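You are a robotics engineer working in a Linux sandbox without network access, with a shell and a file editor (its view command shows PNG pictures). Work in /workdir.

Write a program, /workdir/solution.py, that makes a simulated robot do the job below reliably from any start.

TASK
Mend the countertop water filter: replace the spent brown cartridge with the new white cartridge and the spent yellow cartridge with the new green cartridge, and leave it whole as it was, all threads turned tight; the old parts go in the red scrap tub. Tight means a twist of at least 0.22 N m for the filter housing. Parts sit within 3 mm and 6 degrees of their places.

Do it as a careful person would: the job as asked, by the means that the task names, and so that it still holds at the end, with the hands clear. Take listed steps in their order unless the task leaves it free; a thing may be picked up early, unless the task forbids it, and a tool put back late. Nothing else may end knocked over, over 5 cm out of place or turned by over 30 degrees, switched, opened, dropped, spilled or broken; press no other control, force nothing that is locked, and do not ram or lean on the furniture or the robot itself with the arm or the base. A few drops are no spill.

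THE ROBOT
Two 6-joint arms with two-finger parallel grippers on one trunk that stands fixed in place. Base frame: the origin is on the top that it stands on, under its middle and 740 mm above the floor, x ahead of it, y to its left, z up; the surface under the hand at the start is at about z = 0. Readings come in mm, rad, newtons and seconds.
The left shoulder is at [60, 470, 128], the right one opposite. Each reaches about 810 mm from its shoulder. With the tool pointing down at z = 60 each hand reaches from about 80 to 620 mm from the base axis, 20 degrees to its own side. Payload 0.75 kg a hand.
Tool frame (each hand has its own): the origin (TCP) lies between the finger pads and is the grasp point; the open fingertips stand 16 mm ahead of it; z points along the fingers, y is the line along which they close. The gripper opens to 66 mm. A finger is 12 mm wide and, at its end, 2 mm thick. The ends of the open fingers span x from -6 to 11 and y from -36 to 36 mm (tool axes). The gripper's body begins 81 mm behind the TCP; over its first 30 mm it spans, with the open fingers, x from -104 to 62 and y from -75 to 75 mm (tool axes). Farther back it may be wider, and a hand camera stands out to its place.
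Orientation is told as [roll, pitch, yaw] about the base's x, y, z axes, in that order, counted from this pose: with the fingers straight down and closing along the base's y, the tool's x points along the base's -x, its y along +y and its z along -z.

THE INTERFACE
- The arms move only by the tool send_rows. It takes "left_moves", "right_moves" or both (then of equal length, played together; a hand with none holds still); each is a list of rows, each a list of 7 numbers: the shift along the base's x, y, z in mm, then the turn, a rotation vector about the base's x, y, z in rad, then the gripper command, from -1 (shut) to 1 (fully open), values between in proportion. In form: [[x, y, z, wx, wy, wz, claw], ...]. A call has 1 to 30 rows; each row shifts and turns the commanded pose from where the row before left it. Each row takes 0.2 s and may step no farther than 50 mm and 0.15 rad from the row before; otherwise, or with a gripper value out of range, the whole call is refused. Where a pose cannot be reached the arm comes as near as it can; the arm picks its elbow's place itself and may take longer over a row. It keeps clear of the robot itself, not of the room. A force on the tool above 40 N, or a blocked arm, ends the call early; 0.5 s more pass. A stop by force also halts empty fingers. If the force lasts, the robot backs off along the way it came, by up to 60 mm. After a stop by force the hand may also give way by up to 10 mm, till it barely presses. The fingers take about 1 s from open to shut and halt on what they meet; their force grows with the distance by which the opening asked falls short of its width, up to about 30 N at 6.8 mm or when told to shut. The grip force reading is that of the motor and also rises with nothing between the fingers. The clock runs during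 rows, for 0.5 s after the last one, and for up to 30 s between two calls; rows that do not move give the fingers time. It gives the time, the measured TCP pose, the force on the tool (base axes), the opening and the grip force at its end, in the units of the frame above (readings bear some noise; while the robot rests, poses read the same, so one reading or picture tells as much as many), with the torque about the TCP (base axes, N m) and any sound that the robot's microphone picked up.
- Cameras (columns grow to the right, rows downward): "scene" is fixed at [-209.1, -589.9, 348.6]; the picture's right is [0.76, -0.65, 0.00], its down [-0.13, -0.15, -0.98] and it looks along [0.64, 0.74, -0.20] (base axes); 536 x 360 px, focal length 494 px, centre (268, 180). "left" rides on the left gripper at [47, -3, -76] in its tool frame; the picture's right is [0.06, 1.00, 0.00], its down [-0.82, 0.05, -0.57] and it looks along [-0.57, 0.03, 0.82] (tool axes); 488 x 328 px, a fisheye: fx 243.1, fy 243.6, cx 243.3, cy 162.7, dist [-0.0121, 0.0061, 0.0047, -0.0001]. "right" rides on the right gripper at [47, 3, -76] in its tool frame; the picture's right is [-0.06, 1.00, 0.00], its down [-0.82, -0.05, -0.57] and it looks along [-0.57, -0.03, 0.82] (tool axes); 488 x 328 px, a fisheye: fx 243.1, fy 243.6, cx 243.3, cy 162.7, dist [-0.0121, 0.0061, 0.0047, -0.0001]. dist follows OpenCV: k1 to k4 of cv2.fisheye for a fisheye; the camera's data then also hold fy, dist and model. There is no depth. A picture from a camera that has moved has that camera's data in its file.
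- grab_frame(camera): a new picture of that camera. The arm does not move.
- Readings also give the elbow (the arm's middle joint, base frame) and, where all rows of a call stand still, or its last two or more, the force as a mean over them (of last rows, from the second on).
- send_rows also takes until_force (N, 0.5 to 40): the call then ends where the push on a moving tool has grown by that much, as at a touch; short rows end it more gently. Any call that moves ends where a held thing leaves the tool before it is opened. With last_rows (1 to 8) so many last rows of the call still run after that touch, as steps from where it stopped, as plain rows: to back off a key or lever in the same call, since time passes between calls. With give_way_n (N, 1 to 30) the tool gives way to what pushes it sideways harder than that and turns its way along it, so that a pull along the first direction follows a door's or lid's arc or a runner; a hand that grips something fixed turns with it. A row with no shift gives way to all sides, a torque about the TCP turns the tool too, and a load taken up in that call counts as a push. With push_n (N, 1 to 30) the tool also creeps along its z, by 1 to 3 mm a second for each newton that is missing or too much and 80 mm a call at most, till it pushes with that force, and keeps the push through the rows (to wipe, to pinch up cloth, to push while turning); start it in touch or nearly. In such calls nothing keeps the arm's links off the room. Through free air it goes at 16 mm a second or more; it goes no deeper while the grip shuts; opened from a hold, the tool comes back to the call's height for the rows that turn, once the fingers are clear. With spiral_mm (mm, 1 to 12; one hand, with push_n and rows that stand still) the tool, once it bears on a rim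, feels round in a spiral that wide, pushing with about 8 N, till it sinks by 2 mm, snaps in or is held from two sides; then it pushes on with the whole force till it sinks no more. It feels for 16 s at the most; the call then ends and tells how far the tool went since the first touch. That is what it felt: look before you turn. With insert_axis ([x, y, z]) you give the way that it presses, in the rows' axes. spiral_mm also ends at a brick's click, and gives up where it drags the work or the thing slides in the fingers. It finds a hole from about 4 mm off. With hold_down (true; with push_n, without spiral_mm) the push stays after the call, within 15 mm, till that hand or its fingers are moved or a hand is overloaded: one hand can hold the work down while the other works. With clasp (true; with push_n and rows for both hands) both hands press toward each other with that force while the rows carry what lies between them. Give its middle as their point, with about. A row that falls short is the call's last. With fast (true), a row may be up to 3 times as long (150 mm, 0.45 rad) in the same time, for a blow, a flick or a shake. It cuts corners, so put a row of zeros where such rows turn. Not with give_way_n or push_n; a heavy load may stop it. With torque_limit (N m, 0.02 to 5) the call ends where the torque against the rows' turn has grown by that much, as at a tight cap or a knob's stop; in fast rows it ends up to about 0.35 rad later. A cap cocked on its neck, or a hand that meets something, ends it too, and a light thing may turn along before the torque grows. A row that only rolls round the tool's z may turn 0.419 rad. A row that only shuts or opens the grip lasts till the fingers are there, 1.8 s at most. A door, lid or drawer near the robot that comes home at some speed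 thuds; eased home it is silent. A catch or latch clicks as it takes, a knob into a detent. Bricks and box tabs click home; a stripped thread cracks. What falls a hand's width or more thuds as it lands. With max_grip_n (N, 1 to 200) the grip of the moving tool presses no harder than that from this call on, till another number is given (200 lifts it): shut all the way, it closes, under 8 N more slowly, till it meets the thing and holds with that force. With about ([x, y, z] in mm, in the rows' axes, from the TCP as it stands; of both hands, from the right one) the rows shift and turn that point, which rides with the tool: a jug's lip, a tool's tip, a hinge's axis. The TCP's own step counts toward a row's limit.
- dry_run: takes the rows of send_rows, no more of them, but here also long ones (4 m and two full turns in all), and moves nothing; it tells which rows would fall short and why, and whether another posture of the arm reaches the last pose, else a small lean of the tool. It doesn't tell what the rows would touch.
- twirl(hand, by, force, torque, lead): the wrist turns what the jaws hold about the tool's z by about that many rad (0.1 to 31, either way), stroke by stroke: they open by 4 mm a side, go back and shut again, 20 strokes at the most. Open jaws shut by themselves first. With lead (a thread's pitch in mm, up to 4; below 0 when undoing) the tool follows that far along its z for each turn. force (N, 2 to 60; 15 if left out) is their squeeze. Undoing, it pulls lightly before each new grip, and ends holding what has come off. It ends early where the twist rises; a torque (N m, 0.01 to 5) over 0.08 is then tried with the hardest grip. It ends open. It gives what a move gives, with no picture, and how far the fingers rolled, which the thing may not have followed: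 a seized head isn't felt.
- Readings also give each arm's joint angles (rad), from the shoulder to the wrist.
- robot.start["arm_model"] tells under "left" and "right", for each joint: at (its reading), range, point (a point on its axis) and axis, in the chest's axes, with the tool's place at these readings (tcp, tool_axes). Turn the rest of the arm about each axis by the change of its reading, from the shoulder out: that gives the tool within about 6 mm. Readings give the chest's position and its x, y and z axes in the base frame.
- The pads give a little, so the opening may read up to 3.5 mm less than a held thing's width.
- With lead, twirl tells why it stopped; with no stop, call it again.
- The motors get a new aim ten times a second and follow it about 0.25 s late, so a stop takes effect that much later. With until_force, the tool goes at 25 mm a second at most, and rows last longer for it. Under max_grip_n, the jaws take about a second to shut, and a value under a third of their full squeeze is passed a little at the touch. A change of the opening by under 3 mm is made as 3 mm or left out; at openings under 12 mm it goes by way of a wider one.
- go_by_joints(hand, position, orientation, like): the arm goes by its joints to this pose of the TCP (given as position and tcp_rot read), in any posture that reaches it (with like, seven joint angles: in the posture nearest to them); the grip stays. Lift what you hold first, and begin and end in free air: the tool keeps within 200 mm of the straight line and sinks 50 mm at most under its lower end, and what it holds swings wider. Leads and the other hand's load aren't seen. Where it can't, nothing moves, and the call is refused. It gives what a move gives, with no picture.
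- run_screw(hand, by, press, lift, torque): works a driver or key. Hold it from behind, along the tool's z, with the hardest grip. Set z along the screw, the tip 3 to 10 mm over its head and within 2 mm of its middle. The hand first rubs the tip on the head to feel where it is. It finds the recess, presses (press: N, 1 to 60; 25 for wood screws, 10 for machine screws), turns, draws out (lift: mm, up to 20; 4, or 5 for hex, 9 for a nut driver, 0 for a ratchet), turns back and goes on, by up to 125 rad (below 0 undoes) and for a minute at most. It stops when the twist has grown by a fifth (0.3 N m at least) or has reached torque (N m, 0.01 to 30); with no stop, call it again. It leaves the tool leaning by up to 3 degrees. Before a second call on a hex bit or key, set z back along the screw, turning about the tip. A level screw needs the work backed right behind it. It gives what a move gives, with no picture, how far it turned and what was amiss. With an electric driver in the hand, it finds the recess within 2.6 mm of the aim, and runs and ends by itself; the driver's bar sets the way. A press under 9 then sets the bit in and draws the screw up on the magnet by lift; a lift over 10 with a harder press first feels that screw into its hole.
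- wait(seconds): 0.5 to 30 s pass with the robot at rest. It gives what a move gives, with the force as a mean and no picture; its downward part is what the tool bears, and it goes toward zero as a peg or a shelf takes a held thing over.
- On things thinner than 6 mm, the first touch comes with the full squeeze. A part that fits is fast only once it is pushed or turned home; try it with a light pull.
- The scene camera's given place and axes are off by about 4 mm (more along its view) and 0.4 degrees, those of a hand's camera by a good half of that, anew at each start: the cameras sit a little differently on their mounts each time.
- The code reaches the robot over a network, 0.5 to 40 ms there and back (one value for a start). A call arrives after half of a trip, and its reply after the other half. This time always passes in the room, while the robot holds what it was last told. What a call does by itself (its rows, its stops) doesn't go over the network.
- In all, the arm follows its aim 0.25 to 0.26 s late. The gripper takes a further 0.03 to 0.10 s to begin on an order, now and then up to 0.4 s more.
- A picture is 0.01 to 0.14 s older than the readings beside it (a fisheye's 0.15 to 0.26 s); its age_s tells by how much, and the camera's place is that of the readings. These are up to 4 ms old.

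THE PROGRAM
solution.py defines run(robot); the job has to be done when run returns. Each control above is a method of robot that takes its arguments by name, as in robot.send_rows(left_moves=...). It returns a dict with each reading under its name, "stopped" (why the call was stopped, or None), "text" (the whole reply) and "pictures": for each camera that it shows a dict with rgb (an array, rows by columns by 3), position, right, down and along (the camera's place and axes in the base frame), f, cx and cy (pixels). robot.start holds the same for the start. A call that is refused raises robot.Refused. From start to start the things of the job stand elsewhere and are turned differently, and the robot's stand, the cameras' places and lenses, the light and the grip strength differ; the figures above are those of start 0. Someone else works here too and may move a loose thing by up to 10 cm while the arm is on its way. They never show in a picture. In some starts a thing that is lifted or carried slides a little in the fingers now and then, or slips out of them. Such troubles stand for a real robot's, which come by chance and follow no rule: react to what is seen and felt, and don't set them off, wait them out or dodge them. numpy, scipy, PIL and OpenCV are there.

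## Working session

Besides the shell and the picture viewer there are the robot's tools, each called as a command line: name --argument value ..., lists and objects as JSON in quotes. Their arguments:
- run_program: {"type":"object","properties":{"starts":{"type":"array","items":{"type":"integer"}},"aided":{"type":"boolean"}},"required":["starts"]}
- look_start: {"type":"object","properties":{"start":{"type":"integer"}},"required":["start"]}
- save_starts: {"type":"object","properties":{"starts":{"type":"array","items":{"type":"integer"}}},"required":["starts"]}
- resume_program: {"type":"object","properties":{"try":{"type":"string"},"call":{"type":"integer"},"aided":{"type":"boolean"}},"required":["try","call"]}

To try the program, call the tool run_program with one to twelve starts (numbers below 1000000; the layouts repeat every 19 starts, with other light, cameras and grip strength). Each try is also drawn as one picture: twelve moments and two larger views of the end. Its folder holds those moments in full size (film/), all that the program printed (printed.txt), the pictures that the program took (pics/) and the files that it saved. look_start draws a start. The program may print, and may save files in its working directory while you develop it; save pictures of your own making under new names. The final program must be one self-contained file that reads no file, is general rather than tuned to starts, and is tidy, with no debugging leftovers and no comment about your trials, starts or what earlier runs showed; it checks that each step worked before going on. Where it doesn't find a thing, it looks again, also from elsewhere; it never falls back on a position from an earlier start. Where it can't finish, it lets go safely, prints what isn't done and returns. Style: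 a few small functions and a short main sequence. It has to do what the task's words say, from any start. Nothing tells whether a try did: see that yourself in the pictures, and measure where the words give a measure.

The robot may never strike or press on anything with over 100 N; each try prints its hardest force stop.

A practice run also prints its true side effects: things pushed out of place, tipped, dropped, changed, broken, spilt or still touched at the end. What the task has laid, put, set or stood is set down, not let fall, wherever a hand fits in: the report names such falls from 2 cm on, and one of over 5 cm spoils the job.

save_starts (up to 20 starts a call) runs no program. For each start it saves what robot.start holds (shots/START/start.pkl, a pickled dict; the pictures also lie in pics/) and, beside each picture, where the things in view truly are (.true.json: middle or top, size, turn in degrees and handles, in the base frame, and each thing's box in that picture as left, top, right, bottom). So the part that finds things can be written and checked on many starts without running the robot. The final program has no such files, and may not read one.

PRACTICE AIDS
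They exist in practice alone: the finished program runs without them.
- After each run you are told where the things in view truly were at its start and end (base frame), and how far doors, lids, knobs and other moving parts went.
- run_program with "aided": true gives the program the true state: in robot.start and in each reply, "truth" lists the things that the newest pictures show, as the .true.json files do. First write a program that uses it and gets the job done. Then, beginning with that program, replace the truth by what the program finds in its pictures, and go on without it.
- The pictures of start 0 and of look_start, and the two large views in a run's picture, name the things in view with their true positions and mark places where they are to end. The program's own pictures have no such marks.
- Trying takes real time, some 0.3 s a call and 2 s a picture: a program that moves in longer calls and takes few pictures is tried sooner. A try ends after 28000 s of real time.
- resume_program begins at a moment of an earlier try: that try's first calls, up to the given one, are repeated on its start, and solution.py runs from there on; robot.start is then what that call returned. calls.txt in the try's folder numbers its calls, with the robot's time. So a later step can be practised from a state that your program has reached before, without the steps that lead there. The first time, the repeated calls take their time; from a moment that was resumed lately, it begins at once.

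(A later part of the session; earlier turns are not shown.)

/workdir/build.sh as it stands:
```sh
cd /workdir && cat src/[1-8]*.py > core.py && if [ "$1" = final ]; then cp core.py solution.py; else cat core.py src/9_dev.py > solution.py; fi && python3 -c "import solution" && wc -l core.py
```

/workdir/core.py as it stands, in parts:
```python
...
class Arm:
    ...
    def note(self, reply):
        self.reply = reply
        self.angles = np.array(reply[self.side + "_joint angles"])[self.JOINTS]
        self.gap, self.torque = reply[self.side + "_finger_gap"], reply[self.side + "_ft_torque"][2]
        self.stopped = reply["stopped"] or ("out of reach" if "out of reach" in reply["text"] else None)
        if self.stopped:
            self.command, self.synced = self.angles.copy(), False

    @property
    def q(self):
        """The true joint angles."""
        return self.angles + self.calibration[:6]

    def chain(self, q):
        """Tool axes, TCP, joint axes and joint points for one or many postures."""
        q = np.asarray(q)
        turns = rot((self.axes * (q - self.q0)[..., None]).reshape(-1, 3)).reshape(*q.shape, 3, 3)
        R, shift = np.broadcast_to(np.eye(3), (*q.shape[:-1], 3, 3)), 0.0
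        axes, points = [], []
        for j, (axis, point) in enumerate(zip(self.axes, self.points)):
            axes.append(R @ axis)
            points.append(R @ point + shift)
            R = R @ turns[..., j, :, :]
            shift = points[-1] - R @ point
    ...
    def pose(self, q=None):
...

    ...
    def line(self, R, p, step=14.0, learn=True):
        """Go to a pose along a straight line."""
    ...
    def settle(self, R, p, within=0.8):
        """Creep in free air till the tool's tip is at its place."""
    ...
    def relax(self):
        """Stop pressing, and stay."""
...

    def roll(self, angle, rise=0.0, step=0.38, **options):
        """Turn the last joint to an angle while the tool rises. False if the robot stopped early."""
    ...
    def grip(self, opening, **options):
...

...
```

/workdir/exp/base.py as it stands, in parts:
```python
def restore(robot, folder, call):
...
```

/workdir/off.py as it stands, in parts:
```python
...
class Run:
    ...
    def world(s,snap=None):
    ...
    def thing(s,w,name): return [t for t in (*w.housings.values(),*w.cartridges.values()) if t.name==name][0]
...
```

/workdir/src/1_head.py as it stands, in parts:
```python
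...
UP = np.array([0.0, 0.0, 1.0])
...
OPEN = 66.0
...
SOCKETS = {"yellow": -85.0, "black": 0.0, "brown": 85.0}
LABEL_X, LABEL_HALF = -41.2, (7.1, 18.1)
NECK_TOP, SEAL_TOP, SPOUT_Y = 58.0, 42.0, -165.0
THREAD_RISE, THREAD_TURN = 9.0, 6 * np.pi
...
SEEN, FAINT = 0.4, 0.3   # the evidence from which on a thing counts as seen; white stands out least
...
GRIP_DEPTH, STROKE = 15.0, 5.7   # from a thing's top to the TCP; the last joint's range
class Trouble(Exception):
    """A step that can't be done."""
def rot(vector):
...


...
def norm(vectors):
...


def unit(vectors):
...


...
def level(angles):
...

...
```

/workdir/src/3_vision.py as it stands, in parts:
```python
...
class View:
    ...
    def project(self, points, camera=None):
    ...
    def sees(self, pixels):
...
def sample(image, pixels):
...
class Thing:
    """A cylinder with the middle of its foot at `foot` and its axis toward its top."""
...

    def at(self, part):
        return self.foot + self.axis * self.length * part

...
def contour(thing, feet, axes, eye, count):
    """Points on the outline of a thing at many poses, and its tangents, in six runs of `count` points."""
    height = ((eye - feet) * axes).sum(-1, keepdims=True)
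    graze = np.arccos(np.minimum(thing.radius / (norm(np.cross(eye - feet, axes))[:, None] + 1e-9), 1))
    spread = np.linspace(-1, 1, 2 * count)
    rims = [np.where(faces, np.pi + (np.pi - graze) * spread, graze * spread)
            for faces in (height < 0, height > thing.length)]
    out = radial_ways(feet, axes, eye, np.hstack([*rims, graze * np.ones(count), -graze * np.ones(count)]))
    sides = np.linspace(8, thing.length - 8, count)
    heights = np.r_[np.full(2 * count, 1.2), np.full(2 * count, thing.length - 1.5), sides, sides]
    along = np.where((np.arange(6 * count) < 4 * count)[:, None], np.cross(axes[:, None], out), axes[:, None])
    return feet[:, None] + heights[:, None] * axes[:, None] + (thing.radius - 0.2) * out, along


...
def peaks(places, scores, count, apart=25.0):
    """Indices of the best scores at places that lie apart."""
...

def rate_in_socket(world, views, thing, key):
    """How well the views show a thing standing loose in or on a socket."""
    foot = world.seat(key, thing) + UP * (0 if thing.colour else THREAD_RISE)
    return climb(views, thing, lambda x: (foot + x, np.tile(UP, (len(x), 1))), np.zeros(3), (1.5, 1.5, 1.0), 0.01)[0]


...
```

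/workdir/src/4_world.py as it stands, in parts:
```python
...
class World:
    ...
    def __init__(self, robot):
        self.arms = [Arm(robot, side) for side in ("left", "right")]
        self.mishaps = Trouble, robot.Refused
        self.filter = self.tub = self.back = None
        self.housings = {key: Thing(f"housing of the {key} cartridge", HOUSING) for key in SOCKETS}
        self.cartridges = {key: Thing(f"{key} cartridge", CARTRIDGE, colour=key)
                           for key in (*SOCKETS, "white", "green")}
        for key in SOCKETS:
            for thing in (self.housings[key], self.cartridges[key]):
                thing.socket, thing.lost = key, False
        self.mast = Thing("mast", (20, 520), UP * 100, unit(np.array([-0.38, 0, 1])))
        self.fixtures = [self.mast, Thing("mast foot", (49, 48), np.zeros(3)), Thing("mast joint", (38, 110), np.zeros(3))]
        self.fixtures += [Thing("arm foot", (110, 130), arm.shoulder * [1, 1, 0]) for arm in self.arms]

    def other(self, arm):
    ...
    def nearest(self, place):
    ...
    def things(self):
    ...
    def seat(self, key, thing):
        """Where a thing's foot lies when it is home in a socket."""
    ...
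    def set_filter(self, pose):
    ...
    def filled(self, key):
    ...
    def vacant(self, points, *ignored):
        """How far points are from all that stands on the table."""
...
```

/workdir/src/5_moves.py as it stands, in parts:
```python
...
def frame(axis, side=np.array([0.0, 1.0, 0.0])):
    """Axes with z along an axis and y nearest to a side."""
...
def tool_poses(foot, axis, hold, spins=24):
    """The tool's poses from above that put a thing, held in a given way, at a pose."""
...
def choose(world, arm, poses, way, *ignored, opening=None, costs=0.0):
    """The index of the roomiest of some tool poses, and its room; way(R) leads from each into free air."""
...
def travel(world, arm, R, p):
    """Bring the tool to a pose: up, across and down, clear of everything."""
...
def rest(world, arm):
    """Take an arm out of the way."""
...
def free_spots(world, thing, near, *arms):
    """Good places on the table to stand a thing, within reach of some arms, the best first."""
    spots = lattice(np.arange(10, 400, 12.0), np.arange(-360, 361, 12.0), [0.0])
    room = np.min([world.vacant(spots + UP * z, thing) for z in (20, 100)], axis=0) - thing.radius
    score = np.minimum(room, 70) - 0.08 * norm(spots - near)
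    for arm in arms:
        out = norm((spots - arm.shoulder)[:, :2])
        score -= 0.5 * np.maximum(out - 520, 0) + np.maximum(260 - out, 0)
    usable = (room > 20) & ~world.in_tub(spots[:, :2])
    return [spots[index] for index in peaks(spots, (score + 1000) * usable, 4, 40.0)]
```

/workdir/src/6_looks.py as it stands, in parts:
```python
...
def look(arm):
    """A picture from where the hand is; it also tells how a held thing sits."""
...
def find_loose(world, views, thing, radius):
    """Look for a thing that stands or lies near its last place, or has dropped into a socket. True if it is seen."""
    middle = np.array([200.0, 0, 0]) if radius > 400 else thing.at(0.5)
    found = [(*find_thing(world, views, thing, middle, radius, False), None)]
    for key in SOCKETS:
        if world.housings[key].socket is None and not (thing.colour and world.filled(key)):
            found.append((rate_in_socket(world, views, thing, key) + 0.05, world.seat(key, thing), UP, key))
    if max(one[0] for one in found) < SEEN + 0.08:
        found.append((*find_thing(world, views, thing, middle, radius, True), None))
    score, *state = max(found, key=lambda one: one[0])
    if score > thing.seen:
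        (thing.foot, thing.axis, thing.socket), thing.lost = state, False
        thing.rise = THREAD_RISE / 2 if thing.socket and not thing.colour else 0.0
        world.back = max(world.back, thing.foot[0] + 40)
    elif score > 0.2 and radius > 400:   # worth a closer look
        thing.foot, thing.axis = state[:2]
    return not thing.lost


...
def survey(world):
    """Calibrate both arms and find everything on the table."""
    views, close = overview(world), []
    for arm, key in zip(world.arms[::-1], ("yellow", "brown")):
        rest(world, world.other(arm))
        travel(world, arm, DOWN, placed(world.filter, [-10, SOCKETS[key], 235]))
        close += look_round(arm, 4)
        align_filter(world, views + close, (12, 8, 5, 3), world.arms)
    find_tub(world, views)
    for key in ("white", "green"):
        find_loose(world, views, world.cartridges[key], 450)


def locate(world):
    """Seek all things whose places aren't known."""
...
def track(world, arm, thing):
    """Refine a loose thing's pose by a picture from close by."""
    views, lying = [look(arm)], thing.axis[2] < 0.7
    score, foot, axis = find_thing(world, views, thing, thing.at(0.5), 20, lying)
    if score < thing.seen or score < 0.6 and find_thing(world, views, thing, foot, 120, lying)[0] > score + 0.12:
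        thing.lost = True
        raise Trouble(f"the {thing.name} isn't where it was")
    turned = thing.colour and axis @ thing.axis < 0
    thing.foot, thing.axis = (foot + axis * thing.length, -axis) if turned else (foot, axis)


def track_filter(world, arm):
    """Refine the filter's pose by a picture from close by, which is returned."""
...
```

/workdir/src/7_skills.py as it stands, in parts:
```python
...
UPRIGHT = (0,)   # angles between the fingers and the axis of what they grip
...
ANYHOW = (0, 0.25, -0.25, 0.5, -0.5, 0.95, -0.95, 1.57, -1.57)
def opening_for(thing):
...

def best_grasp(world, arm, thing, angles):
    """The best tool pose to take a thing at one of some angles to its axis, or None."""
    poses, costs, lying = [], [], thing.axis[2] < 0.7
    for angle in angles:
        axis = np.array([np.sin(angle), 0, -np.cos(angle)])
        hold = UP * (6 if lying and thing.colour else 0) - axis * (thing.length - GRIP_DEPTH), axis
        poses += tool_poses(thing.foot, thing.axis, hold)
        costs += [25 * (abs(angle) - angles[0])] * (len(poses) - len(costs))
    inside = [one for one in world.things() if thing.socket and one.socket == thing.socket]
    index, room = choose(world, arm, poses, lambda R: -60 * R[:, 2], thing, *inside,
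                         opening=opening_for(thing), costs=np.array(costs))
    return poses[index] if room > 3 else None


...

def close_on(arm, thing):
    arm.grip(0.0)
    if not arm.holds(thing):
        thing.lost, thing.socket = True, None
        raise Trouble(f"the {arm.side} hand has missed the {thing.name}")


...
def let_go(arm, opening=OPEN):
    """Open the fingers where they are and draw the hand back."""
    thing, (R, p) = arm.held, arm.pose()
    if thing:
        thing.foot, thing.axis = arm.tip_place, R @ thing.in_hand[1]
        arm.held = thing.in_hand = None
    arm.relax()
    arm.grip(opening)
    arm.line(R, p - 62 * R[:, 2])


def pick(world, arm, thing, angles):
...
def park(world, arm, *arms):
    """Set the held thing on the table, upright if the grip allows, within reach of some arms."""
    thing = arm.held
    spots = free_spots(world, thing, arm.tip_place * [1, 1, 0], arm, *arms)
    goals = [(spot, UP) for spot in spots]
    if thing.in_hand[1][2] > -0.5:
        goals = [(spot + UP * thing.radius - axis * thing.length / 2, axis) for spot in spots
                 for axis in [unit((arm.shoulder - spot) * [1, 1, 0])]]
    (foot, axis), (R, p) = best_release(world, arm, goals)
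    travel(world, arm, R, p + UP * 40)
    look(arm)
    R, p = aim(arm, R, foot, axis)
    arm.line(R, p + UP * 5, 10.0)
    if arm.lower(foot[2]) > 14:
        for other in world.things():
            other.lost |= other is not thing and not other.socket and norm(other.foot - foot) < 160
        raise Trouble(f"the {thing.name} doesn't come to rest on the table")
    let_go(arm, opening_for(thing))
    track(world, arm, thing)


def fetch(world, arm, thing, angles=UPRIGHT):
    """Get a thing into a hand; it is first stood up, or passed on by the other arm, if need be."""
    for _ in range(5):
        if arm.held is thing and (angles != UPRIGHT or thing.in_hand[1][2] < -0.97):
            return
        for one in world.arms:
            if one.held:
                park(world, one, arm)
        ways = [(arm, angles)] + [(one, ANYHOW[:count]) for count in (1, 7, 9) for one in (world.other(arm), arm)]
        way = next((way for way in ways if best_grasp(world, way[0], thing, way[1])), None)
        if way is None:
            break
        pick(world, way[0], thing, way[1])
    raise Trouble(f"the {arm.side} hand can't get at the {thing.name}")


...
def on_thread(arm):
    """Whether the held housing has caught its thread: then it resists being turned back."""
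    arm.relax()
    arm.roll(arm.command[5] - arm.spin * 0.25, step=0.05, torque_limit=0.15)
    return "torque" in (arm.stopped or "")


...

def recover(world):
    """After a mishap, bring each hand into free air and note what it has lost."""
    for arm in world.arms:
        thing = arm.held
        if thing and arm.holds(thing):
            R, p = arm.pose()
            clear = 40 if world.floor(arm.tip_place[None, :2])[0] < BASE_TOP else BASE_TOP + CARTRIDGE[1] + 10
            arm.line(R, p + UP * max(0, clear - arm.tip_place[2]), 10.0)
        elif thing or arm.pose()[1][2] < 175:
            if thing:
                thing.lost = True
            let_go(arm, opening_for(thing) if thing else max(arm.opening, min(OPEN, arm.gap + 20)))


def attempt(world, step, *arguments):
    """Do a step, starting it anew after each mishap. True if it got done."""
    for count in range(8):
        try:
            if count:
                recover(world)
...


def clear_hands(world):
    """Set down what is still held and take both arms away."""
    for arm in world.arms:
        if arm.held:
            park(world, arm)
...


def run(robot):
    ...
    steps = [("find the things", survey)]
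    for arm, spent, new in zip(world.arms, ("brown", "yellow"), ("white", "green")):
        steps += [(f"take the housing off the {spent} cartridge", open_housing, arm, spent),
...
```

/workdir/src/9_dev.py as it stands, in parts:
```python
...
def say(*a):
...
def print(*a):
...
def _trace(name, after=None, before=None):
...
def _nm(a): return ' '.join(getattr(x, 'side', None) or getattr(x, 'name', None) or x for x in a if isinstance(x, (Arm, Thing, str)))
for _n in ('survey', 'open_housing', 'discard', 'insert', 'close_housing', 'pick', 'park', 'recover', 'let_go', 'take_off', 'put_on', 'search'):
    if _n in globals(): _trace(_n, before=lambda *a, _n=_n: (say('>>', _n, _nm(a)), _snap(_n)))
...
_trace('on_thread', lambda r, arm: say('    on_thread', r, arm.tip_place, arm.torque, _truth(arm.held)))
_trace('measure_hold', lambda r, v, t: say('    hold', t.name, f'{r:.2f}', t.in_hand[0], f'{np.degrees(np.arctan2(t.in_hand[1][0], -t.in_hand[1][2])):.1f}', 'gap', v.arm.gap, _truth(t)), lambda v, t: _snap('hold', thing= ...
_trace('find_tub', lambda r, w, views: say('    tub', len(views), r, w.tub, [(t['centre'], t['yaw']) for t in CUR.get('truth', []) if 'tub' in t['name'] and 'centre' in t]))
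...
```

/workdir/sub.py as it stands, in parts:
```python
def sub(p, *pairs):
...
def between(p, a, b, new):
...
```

View /workdir/v/m.png

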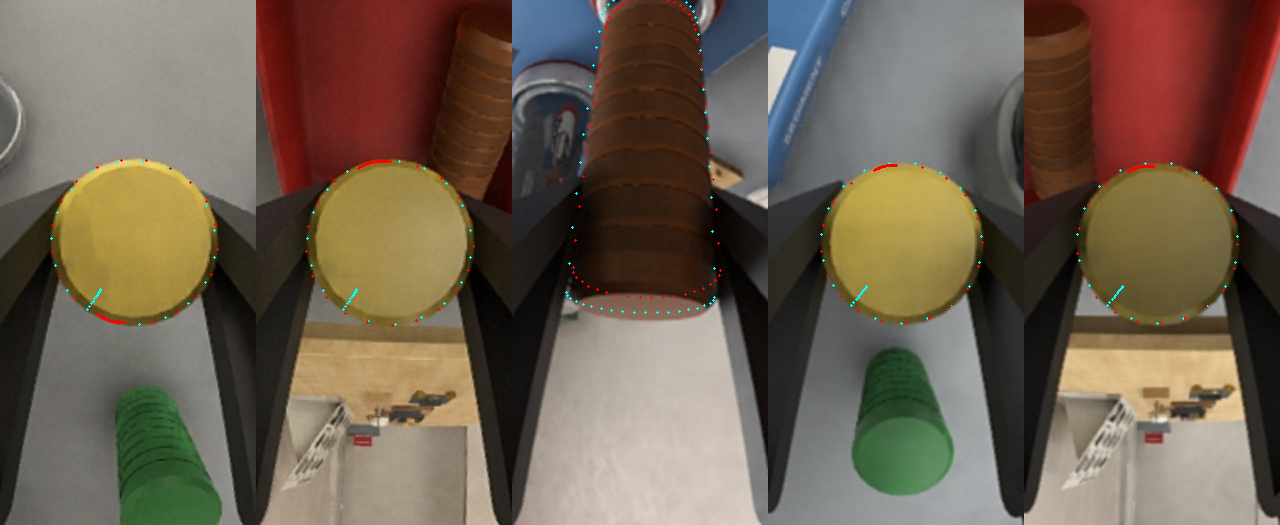

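```bash
cd /workdir && python3 - <<'E'
from sub import *
sub('src/3_vision.py',
("""    sides = np.linspace(8, thing.length - 8, count)
    heights = np.r_[np.full(2 * count, 1.2), np.full(2 * count, thing.length - 1.5), sides, sides]
""","""    sides = np.linspace(8, thing.length - 8, count)
    heights = np.r_[np.full(2 * count, 1.2), np.full(2 * count, thing.length - 1.5), sides, sides]
    heights = np.where((graze > 0) | (np.arange(6 * count) < 4 * count), heights, 8)   # end on, it shows no sides
"""),
("heights[:, None] * axes[:, None] + (thing.radius - 0.2)","heights[..., None] * axes[:, None] + (thing.radius - 0.2)"),
("""def rate_in_socket(""",'''def upside_down(views, thing):
    """Whether the views show that a cartridge's ends are mixed up: only its foot has a bore."""
    rings = np.array([2, 11.5])[:, None, None] * level(np.arange(8) * np.pi / 4) @ frame(thing.axis).T
    total = 0.0
    for view, (part, sign) in itertools.product(views, ((1, 1), (0, -1))):
        facing, pixels = sign * unit(view.eye - thing.at(part)) @ thing.axis, view.project(thing.at(part) + rings)
        if facing > 0.45 and view.sees(pixels).all():
            middle, rim = np.log(sample(view.rgb, pixels).mean((1, 2)) + 12)
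            total += sign * facing * (rim - middle - 0.2)
    return total > 0


def rate_in_socket('''),
('''    """How well the views show a thing standing loose in or on a socket."""
    foot = world.seat(key, thing) + UP * (0 if thing.colour else THREAD_RISE)
''','''    """How well the views show a cartridge standing in a socket."""
    foot = world.seat(key, thing)
'''),
("""    def at(self, part):""","""    @property
    def lying(self):
        return self.axis[2] < 0.7

    def turn_over(self):
        self.foot, self.axis = self.at(1), -self.axis

    def at(self, part):"""))
sub('src/6_looks.py',
("""        if world.housings[key].socket is None and not (thing.colour and world.filled(key)):
            found.append((rate_in_socket(world, views, thing, key) + 0.05, world.seat(key, thing), UP, key))
    if max(one[0] for one in found) < SEEN + 0.08:
""","""        if thing.colour and world.housings[key].socket is None and not world.filled(key):
            found.append((rate_in_socket(world, views, thing, key), world.seat(key, thing), UP, key))
    if max(one[0] for one in found) < thing.seen + 0.2:
"""),
("""        thing.rise = THREAD_RISE / 2 if thing.socket and not thing.colour else 0.0
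""","""        if thing.colour and thing.lying and upside_down(views, thing):
            thing.turn_over()
"""),
("""    views, lying = [look(arm)], thing.axis[2] < 0.7
""","""    views, lying = [look(arm)], thing.lying
"""),
("""    turned = thing.colour and axis @ thing.axis < 0
    thing.foot, thing.axis = (foot + axis * thing.length, -axis) if turned else (foot, axis)
""","""    was, thing.foot, thing.axis = thing.axis, foot, axis
    if thing.colour and axis @ was < 0:
        thing.turn_over()
    if thing.colour in NEW and lying and upside_down(views, thing):
        thing.turn_over()
"""))
sub('src/1_head.py',("LABEL_X, LABEL_HALF","SPENT, NEW = (\"brown\", \"yellow\"), (\"white\", \"green\")\nLABEL_X, LABEL_HALF"))
sub('src/6_looks.py',('for key in ("white", "green"):','for key in NEW:'))
sub('src/4_world.py',('(*SOCKETS, "white", "green")','(*SOCKETS, *NEW)'))
sub('src/5_moves.py',
('''    return [spots[index] for index in peaks(spots, (score + 1000) * usable, 4, 40.0)]''','''    return [spots[index] for index in peaks(spots, (score + 1000) * usable, 16, 30.0)]'''))
between('src/7_skills.py','def best_grasp','def close_on','''def best_grasp(world, arm, thing, angles, *ignored):
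    """The best tool pose to take a thing at one of some angles to its axis, or None."""
    poses, costs = [], []
    for angle in angles:
        if angle < 0 and thing.lying and thing.colour in NEW:   # the camera couldn't tell its top from its foot
            continue
        axis = np.array([np.sin(angle), 0, -np.cos(angle)])
        poses += tool_poses(thing.foot, thing.axis, (UP * 6 * thing.lying - axis * (thing.length - GRIP_DEPTH), axis))
        costs += [25 * (abs(angle) - angles[0])] * (len(poses) - len(costs))
    inside = [one for one in world.things() if thing.socket and one.socket == thing.socket]
    index, room = choose(world, arm, poses, lambda R: -60 * R[:, 2], thing, *inside,
                         opening=opening_for(thing), costs=np.array(costs))
    return poses[index] if room > 3 else None


def reach_for(world, arm, thing, R, p, opening):
    """Come to just short of a pose by a thing and look again. Gives that pose, moved with the thing."""
    rest(world, world.other(arm))
    foot, axis = thing.foot, thing.axis
    if arm.opening != opening:
        arm.grip(opening)
    travel(world, arm, R, p - 60 * R[:, 2])
    track_filter(world, arm) if thing.socket else track(world, arm, thing)
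    if axis @ thing.axis < 0.9:
        raise Trouble(f"the {thing.name} lies another way round")
    turn = rot(np.cross(axis, thing.axis))
    R, p = turn @ R, thing.foot + turn @ (p - foot)
    arm.line(R, p - 38 * R[:, 2])
    arm.settle(R, p - 38 * R[:, 2], 1.5)
    return R, p


def approach(world, arm, thing, angles):
    """Bring the open fingers round a thing."""
    grasp = best_grasp(world, arm, thing, angles)
    if grasp is None:
        raise Trouble(f"the {arm.side} hand can't get at the {thing.name}")
    R, p = reach_for(world, arm, thing, *grasp, opening_for(thing))
    arm.line(R, p)
    if (p - arm.pose()[1]) @ R[:, 2] > 10:
        thing.lost = not thing.socket
        raise Trouble(f"the {arm.side} fingers don't get round the {thing.name}")
    arm.settle(R, p)


def rake(world, thing):
    """Roll a lying thing away from what it lies against, with the shut fingers."""
    arm, side = world.nearest(thing.foot), unit(np.cross(UP, thing.axis))
    body = np.linspace(thing.foot, thing.at(1), 7)
    shift = max((20, -20, 35, -35, 50, -50), key=lambda shift: min(world.vacant(body + side * shift, thing).min(), 50))
    way = side * np.sign(shift)
    place = thing.at(0.5) - way * (thing.radius - 4) + UP * (0.6 * thing.radius + 16)
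    poses = [(frame(-UP, way * sign), place) for sign in (1, -1)]
    index, room = choose(world, arm, poses, lambda R: UP * 60, thing, opening=1.0)
    if room < -8:
        raise Trouble(f"no hand can get at the {thing.name}")
    R, p = reach_for(world, arm, thing, *poses[index], 1.0)
    thing.lost = True
    arm.line(R, p, 4.0, learn=False)
    arm.line(R, p + way * abs(shift) - UP * 0.4 * thing.radius, 3.0, learn=False)
    arm.line(R, arm.pose()[1] + UP * 70)
    locate(world)


''')
sub('src/7_skills.py',
("def best_grasp(world, arm, thing, angles, *ignored):","def best_grasp(world, arm, thing, angles):"),
("""    spots = free_spots(world, thing, arm.tip_place * [1, 1, 0], arm, *arms)
""","""    spots = free_spots(world, thing, arm.tip_place * [1, 1, 0], arm, *arms)
    handy = (spot for spot in spots if all(
        best_grasp(world, one, Thing(thing.name, (thing.radius, thing.length), spot), UPRIGHT) for one in arms))
    spots = list(itertools.islice(handy, 4)) or spots
"""),
("""        ways = [(arm, angles)] + [(one, ANYHOW[:count]) for count in (1, 7, 9) for one in (world.other(arm), arm)]
        way = next((way for way in ways if best_grasp(world, way[0], thing, way[1])), None)
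        if way is None:
            break
        pick(world, way[0], thing, way[1])
""","""        ways = [(arm, angles)] + [(one, ANYHOW[:count]) for count in (1, 7, 9) for one in (world.other(arm), arm)]
        way = next((way for way in ways if best_grasp(world, way[0], thing, way[1])), None)
        if way:
            pick(world, way[0], thing, way[1])
        elif thing.lying:
            rake(world, thing)
"""),
("    for _ in range(5):\n        if arm.held is thing","    for _ in range(6):\n        if arm.held is thing"),
("""    arm.relax()
    arm.roll(arm.command[5] - arm.spin * 0.25, step=0.05, torque_limit=0.15)
""","""    arm.roll(arm.command[5] - arm.spin * 0.25, step=0.05, torque_limit=0.2)
"""),
("Whether the held housing has caught its thread: then it resists being turned back.","Whether a housing that is pressed down has caught its thread: then it resists being turned back."),
("""            if thing:
                thing.lost = True
            let_go(arm, opening_for(thing) if thing else max(arm.opening, min(OPEN, arm.gap + 20)))
""","""            let_go(arm, opening_for(thing) if thing else max(arm.opening, min(OPEN, arm.gap + 20)))
            if thing:
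                note_lost(world, thing)
"""),
("def recover(world):",'''def note_lost(world, thing):
    """A thing has left the hand. A housing that was over its socket is felt for there first."""
    thing.lost = True
    for key, housing in world.housings.items():
        if thing is housing and norm((thing.foot - world.seat(key, thing))[:2]) < 10:
            thing.lost, thing.socket, thing.rise = False, key, THREAD_RISE / 2
            world.set_filter(world.filter)


def recover(world):'''),
("    for count in range(8):","    for count in range(12):"),
('''    """Set down what is still held and take both arms away."""
''','''    """Set down what is still held and take both arms away."""
    recover(world)
'''),
('zip(world.arms, ("brown", "yellow"), ("white", "green"))','zip(world.arms, SPENT, NEW)'))
sub('src/9_dev.py',("'take_off', 'put_on', 'search'","'take_off', 'put_on', 'search', 'rake'"),
("_trace('measure_hold'","_trace('upside_down', lambda r, v, t: say('    upside_down', t.name, r))\n_trace('measure_hold'"))
E
cat > exp/e4.py <<'E'
def go_on(w, first):
    steps = []
    for arm, spent, new in zip(w.arms, SPENT, NEW):
        steps += [(open_housing, arm, spent), (discard, w.cartridges[spent]), (insert, arm, w.cartridges[new], spent), (close_housing, arm, spent)]
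    for s in steps[first[0]:first[1]]:
        if not attempt(w, *s): print('FAILED', s[0].__name__); break
    attempt(w, clear_hands)
def _run(robot):
    w = restore(robot, '018_start7', 98); arm = w.arms[0]; arm.note(robot.start); recover(w)
    go_on(w, (0, 8))
E
sh bx.sh e4
```

```text
built e4
```

resume_program --try "018_start7" --call 99 --aided true

```text
start 7: the program ran to its end; ended at 283 s after 85 calls; force stops 0; side effects: none; picture: runs/019_start7/film.png
truly, at the start (base frame, mm): red seal middle [200.0, 15.0, 40.0], turned -90.0 degrees; white cartridge middle [189.0, 258.0, 48.0], turned 174.0 degrees; red seal middle [200.0, -70.0, 40.0], turned -90.0 degrees; black cartridge middle [200.0, -70.0, 86.0], turned -90.0 degrees; red seal middle [200.0, -155.0, 40.0], turned -90.0 degrees; green cartridge middle [94.0, 132.0, 48.0], turned 170.0 degrees; filter housing middle [200.0, 15.0, 98.0], turned -90.0 degrees; filter housing middle [200.0, -70.0, 98.0], turned -90.0 degrees; filter housing middle [200.0, -155.0, 98.0], turned -90.0 degrees; filter spout middle [200.0, -265.0, 125.0], turned -90.0 degrees; spent brown cartridge middle [200.0, 15.0, 86.0], turned -90.0 degrees; spent yellow cartridge middle [200.0, -155.0, 86.0], turned -90.0 degrees; red scrap tub top [303.0, 225.0, 4.0], turned -89.0 degrees; seal board middle [340.0, -240.0, 13.0], turned -90.0 degrees; filter base middle [200.0, -91.0, 30.0], turned -90.0 degrees; leaflet middle [504.0, 39.0, 133.0], turned -90.0 degrees
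truly, at the end (base frame, mm): red seal middle [200.0, 15.0, 40.0], turned -90.0 degrees; white cartridge middle [201.0, 15.0, 86.0], turned 174.0 degrees; red seal middle [200.0, -70.0, 40.0], turned -90.0 degrees; black cartridge middle [200.0, -70.0, 86.0], turned -90.0 degrees; red seal middle [200.0, -155.0, 40.0], turned -90.0 degrees; green cartridge middle [94.0, 132.0, 48.0], turned 170.0 degrees; filter housing middle [117.0, -4.0, 27.0], turned 1.0 degrees; filter housing middle [200.0, -70.0, 98.0], turned -90.0 degrees; filter housing middle [200.0, -155.0, 98.0], turned -90.0 degrees; filter spout middle [200.0, -265.0, 125.0], turned -90.0 degrees; spent brown cartridge middle [286.0, 215.0, 21.0], turned -1.0 degrees; spent yellow cartridge middle [200.0, -155.0, 86.0], turned -90.0 degrees; red scrap tub top [303.0, 225.0, 4.0], turned -89.0 degrees; red scrap tub middle [303.0, 225.0, 20.0], turned -89.0 degrees; seal board middle [340.0, -240.0, 13.0], turned -90.0 degrees; filter base middle [200.0, -91.0, 30.0], turned -90.0 degrees
Mishap: no hand can get at the housing of the brown cartridge
Mishap: no hand can get at the housing of the brown cartridge
Mishap: no hand can get at the housing of the brown cartridge
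Mishap: no hand can get at the housing of the brown cartridge
Mishap: no hand can get at the housing of the brown cartridge
Mishap: no hand can get at the housing of the brown cartridge
Mishap: no hand can get at the housing of the brown cartridge
Mishap: no hand can get at the housing of the brown cartridge
Mishap: no hand can get at the housing of the brown cartridge
Mishap: no hand can get at the housing of the brown cartridge
Mishap: no hand can get at the housing of the brown cartridge
Mishap: no hand can get at the housing of the brown cartridge
FAILED g
calls 85 time 282.6 cpu 9
```

```bash
cd /workdir && wc -l src/*.py && cat src/1_head.py src/2_arm.py
```

```text
   77 src/1_head.py
  233 src/2_arm.py
  438 src/3_vision.py
   77 src/4_world.py
  113 src/5_moves.py
  143 src/6_looks.py
  391 src/7_skills.py
   90 src/9_dev.py
 1562 total
"""Replace the two spent cartridges of the countertop water filter.

The hand cameras survey the table; the filter's known shape serves to calibrate
both arms.  For each cartridge the nearer arm unscrews and parks the housing, lays
the spent cartridge in the tub, seats the new one and screws the housing tight.
What one arm can't reach is passed to the other by way of the table.
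Lengths are in mm, angles in rad, places in the base frame.
"""
import itertools

import cv2
import numpy as np
from scipy.optimize import least_squares
from scipy.spatial.transform import Rotation

UP = np.array([0.0, 0.0, 1.0])
DOWN = np.diag([-1.0, 1.0, -1.0])   # tool axes with the fingers straight down
OPEN = 66.0

# The filter's frame lies on the table under the middle socket, with y toward the inlet.
BASE_HALF_WIDTH, BASE_ENDS, BASE_TOP, BASE_FILLET = 55.1, (-195.6, 135.3), 38.0, 8.0
SOCKETS = {"yellow": -85.0, "black": 0.0, "brown": 85.0}
SPENT, NEW = ("brown", "yellow"), ("white", "green")
LABEL_X, LABEL_HALF = -41.2, (7.1, 18.1)
NECK_TOP, SEAL_TOP, SPOUT_Y = 58.0, 42.0, -165.0
THREAD_RISE, THREAD_TURN = 9.0, 6 * np.pi
CARTRIDGE, HOUSING = (16.5, 95.0), (27.0, 112.0)   # radius, length
COLLAR = (29.5, -3.0), (25.3, 5.0), (21.5, 14.0)   # radius and height outside, on and inside a housing's white ring
GLASS_SHIFT = 1.9   # a held housing looks that much nearer to the camera than it is
TUB_SIZE, TUB_FLOOR = np.array([160.0, 125.0, 40.0]), 4.0
TABLE_EDGE = -70.0
SEEN, FAINT = 0.4, 0.3   # the evidence from which on a thing counts as seen; white stands out least
TIGHT = 0.55   # N m as read, which includes the wrist's friction
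GRIP_DEPTH, STROKE = 15.0, 5.7   # from a thing's top to the TCP; the last joint's range


class Trouble(Exception):
    """A step that can't be done."""


def rot(vector):
    return Rotation.from_rotvec(vector).as_matrix()


def unrot(matrix):
    return Rotation.from_matrix(matrix).as_rotvec()


def norm(vectors):
    return np.linalg.norm(vectors, axis=-1)


def unit(vectors):
    return vectors / (norm(vectors)[..., None] + 1e-9)


def ramp(values, low, high):
    return np.clip((values - low) / (high - low), 0, 1)


def lattice(*axes):
    return np.stack(np.meshgrid(*axes, indexing="ij"), -1).reshape(-1, len(axes))


def level(angles):
    return np.stack([np.cos(angles), np.sin(angles), np.zeros_like(angles)], -1)


def placed(pose, points):
    """Base-frame places of points given in the frame of a flat pose (x, y, yaw)."""
    return np.asarray(points, float) @ rot(UP * pose[2]).T + [pose[0], pose[1], 0]


def relative(pose, points):
    return (np.asarray(points, float) - [pose[0], pose[1], 0]) @ rot(UP * pose[2])


# ---------------------------------------------------------------- arms

class Arm:
    """One arm: its kinematics, its calibration and moves that allow for joint friction."""

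    JOINTS = [0, 1, 3, 4, 5, 6]
    STILL = np.array([1.5, 3.0, 2.5, 2.5, 2.5, 8.0]) * 1e-3   # joint errors not worth a move

    def __init__(self, robot, side):
        self.robot, self.side = robot, side
        start, model = robot.start, robot.start["arm_model"][side]
        chest, origin = np.array(start["chest axes"]).T, np.array(start["chest position"])
        self.q0, self.limits = (np.array(model[key])[self.JOINTS] for key in ("at", "range"))
        self.points = np.array(model["point"])[self.JOINTS] @ chest.T + origin
        self.axes = unit(np.array(model["axis"])[self.JOINTS] @ chest.T)
        self.tool = rot(unrot(chest @ np.array(model["tool_axes"]).T)), chest @ model["tcp"] + origin
        self.shoulder, self.hand = self.points[1], norm(self.tool[1] - self.points[4])
        self.span = norm(np.diff(self.points[[1, 2, 4]], axis=0)).sum() - 8   # from shoulder to wrist at most
        self.spin = np.sign(self.axes[5] @ self.tool[0][:, 2])   # the last joint's way about the tool's z
        self.calibration = np.zeros(12)   # joint offsets, then the camera's turn and shift on its mount
        self.lag_up = np.array([5.0, -5.0, -3.0, 2.0, 2.0, 6.0]) * 1e-3   # command less angle, by direction
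        self.lag_down = np.array([-6.0, -22.0, -18.0, -2.0, -1.0, -6.0]) * 1e-3
        self.opening, self.held = OPEN, None
        self.note(start)
        self.command, self.synced = self.angles.copy(), False
        picture = start["pictures"][side]
        R = Rotation.from_euler("xyz", start[side + "_tcp_rot"]).as_matrix() @ DOWN
        camera = rot(unrot(np.array([picture[key] for key in ("right", "down", "along")]).T))
        self.mount = R.T @ camera, R.T @ (np.array(picture["position"]) - start[side + "_position"])

    def note(self, reply):
        self.reply = reply
        self.angles = np.array(reply[self.side + "_joint angles"])[self.JOINTS]
        self.gap, self.torque = reply[self.side + "_finger_gap"], reply[self.side + "_ft_torque"][2]
        self.stopped = reply["stopped"] or ("out of reach" if "out of reach" in reply["text"] else None)
        if self.stopped:
            self.command, self.synced = self.angles.copy(), False

    @property
    def q(self):
        """The true joint angles."""
        return self.angles + self.calibration[:6]

    def chain(self, q):
        """Tool axes, TCP, joint axes and joint points for one or many postures."""
        q = np.asarray(q)
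        turns = rot((self.axes * (q - self.q0)[..., None]).reshape(-1, 3)).reshape(*q.shape, 3, 3)
        R, shift = np.broadcast_to(np.eye(3), (*q.shape[:-1], 3, 3)), 0.0
        axes, points = [], []
        for j, (axis, point) in enumerate(zip(self.axes, self.points)):
            axes.append(R @ axis)
            points.append(R @ point + shift)
            R = R @ turns[..., j, :, :]
            shift = points[-1] - R @ point
        return R @ self.tool[0], R @ self.tool[1] + shift, np.stack(axes, -2), np.stack(points, -2)

    def pose(self, q=None):
        return self.chain(self.q if q is None else q)[:2]

    def camera(self, angles, calibration):
        R, p = self.pose(angles + calibration[:6])
        return R @ rot(calibration[6:9]) @ self.mount[0], p + R @ (self.mount[1] + calibration[9:])

    def solve(self, R, p, seed=None):
        """The posture that puts the tool at a pose, or None."""
        wrist = p - R[:, 2] * self.hand - self.shoulder
        if norm(wrist) > self.span:
            return None
        if seed is None:
            was = self.points[4] - self.shoulder
            swing = np.arctan2(np.cross(was, wrist) @ self.axes[0], was[:2] @ wrist[:2])
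            q = np.array([self.q0[0] + swing, 0.1, 1.4, 0.0, 1.6, 0.0])
            twist = self.pose(q)[0].T @ R
            q[5] = np.arctan2(twist[1, 0] - twist[0, 1], twist[0, 0] + twist[1, 1]) * self.spin
        else:
            q = np.array(seed)
        for _ in range(30):
            now, tcp, axes, points = self.chain(q)
            jacobian = np.vstack([np.cross(axes, tcp - points).T / 300, axes.T])
            error = np.r_[(p - tcp) / 300, unrot(R @ now.T)]
            if norm(error) < 1e-4:
                if seed is None:
                    q[5] = (q[5] + np.pi) % (2 * np.pi) - np.pi
                reading = q - self.calibration[:6]
                inside = (reading > self.limits[:, 0] + 0.06) & (reading < self.limits[:, 1] - 0.06)
                return q if inside.all() else None
            step = np.linalg.solve(jacobian.T @ jacobian + 1e-6 * np.eye(6), jacobian.T @ error)
            q += step * min(1, 0.4 / abs(step).max())
        return None

    def reach(self, R, p, seed=None, most=0.3):
        """Like solve, but where the arm is too short the tool leans about its tip."""
        for lean in np.arange(0, most + 0.005, 0.01):
            leaning = rot(lean * unit(np.cross(p - self.shoulder, UP))) @ R
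            q = self.solve(leaning, p + (R - leaning) @ self.tip, seed)
            if q is not None or norm(p - R[:, 2] * self.hand - self.shoulder) < self.span:
                return q
        return None

    @property
    def tip(self):
        """The foot of what is held, or else the TCP, in the tool's frame."""
        return self.held.in_hand[0] if self.held else np.zeros(3)

    @property
    def tip_place(self):
        R, p = self.pose()
        return p + R @ self.tip

    def holds(self, thing):
        return abs(self.gap - 2 * thing.radius + 2) < 4

    def sync(self):
        """Make the robot's commanded pose known again; only in free air."""
        if not self.synced:
            command = self.angles + (self.lag_up + self.lag_down) / 2
            R, p = self.pose(command)
            self.note(self.robot.go_by_joints(
                hand=self.side, position=p.tolist(), like=self.reply[self.side + "_joint angles"],
                orientation=Rotation.from_matrix(R @ DOWN.T).as_euler("xyz").tolist()))
            self.command, self.synced = command, True

    def send(self, commands, **options):
        """Play commanded joint angles, one set a row. False if the robot stopped early."""
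        R, p = self.pose(np.vstack([self.command, commands]))
        rows = np.c_[np.diff(p, axis=0), unrot(R[1:] @ R[:-1].transpose(0, 2, 1)),
                     np.full(len(commands), 2 * self.opening / OPEN - 1)]
        for first in range(0, len(rows), 30):
            reply = self.robot.send_rows(**{self.side + "_moves": rows[first:first + 30].tolist()}, **options)
            self.command = np.array(commands[:first + 30][-1])
            self.note(reply)
            if self.stopped:
                return False
        return True

    def play(self, commands):
        if not self.send(commands + commands[-1:]):
            raise Trouble(f"the {self.side} arm was stopped: {self.stopped}")

    def follow(self, postures, learn=True):
        """Pass through postures, one a row, leading each joint by its friction lag."""
        before, reached, lag = self.angles, self.q, self.command - self.angles
        commands = []
        for q in postures:
            moves = abs(q - reached) > self.STILL
            lag = np.where(moves, np.where(q > reached, self.lag_up, self.lag_down), lag)
            reached = np.where(moves, q, reached)
            commands.append(reached - self.calibration[:6] + lag)
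        self.play(commands)
        if learn:
            seen, moved = self.command - self.angles, self.angles - before
            rising = lag == self.lag_up
            self.lag_up = np.where(rising & (moved > 0.002), seen, np.maximum(self.lag_up, seen))
            self.lag_down = np.where(~rising & (moved < -0.002), seen, np.minimum(self.lag_down, seen))

    def swing(self, goal, step=28.0):
        """Go to a posture, straight in the joints."""
        R, p = self.pose(np.linspace(self.q, goal, 12))
        turn = norm(unrot(R[1:] @ R[:-1].transpose(0, 2, 1))).max()
        rows = int(11 * max(norm(np.diff(p, axis=0)).max() / step, turn / 0.095) * 1.25) + 1
        self.follow(self.q + np.outer(eased(rows), goal - self.q))

    def line(self, R, p, step=14.0, learn=True):
        """Go to a pose along a straight line."""
        R0, p0 = self.pose()
        turn, postures = unrot(R @ R0.T), [self.q]
        for part in eased(int(max(norm(p - p0) / step, norm(turn) / 0.07) * 1.25) + 1):
            postures.append(self.reach(rot(turn * part) @ R0, p0 + (p - p0) * part, postures[-1]))
            if postures[-1] is None:
                raise Trouble(f"a place is out of the {self.side} arm's reach")
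        self.follow(postures[1:], learn)

    def settle(self, R, p, within=0.8):
        """Creep in free air till the tool's tip is at its place."""
        for _ in range(5):
            now, tcp, axes, points = self.chain(self.q)
            miss = p + R @ self.tip - tcp - now @ self.tip
            tilt = 0 if self.solve(R, p, self.q) is None else norm(unrot(R @ now.T)[:2])
            levers = np.cross(axes, tcp + now @ self.tip - points)[3:5, :2]
            bend = np.linalg.lstsq(levers.T, miss[:2], rcond=0.2)[0]   # the wrist has the least friction
            if abs(miss[2]) > 4 or tilt > 0.016 or norm(miss[:2]) > 3:
                self.line(R, p)
            elif norm(miss[:2]) > within and (abs(bend) > self.STILL[3:5]).any():
                self.follow([self.q + np.r_[0, 0, 0, bend, 0]])
            else:
                return

    def shift(self, way, step=6.0):
        """Shift the commanded pose, whatever the tool touches."""
        (R, p), commands = self.pose(self.command), [self.command]
        for part in np.linspace(0, 1, int(norm(way) / step) + 2)[1:]:
            commands.append(self.reach(R, p + way * part, commands[-1]))
            if commands[-1] is None:
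                raise Trouble(f"a place is out of the {self.side} arm's reach")
        self.play(commands[1:])

    def lower(self, height):
        """Go on down till the tool's tip meets something, expected at a height. Gives how far above that it is."""
        stalls = 0
        while stalls < (1 if self.tip_place[2] < height + 4 else 2) and self.tip_place[2] > height - 12:
            was = self.tip_place[2]
            self.shift(-4 * UP, 2.1)
            stalls = stalls + 1 if was - self.tip_place[2] < 1.2 else 0
        return self.tip_place[2] - height

    def relax(self):
        """Stop pressing, and stay."""
        self.send([self.angles + (self.lag_up + self.lag_down) / 2] * 2)

    def roll(self, angle, rise=0.0, step=0.38, **options):
        """Turn the last joint to an angle while the tool rises. False if the robot stopped early."""
        rows = int(abs(angle - self.command[5]) / step) + 1
        R, p = self.pose(self.command)
        goal = self.solve(R, p + UP * rise, self.command)
        goal = self.command.copy() if goal is None else goal
        goal[5] = angle
        return self.send(np.linspace(self.command, goal, rows + 1)[1:], **options)

    def grip(self, opening, **options):
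        self.opening = opening
        self.send([self.command] * 2, **options)

    def look(self):
        self.note(self.robot.wait(seconds=0.5))   # a picture is older than the readings
        return View(self, self.robot.grab_frame(camera=self.side)["pictures"][self.side])


def eased(rows):
    """Parts of the way after each row of a move that starts and ends gently."""
    parts = np.arange(1, rows + 1) / rows
    return parts - 0.25 * np.sin(2 * np.pi * parts) / (2 * np.pi)
```

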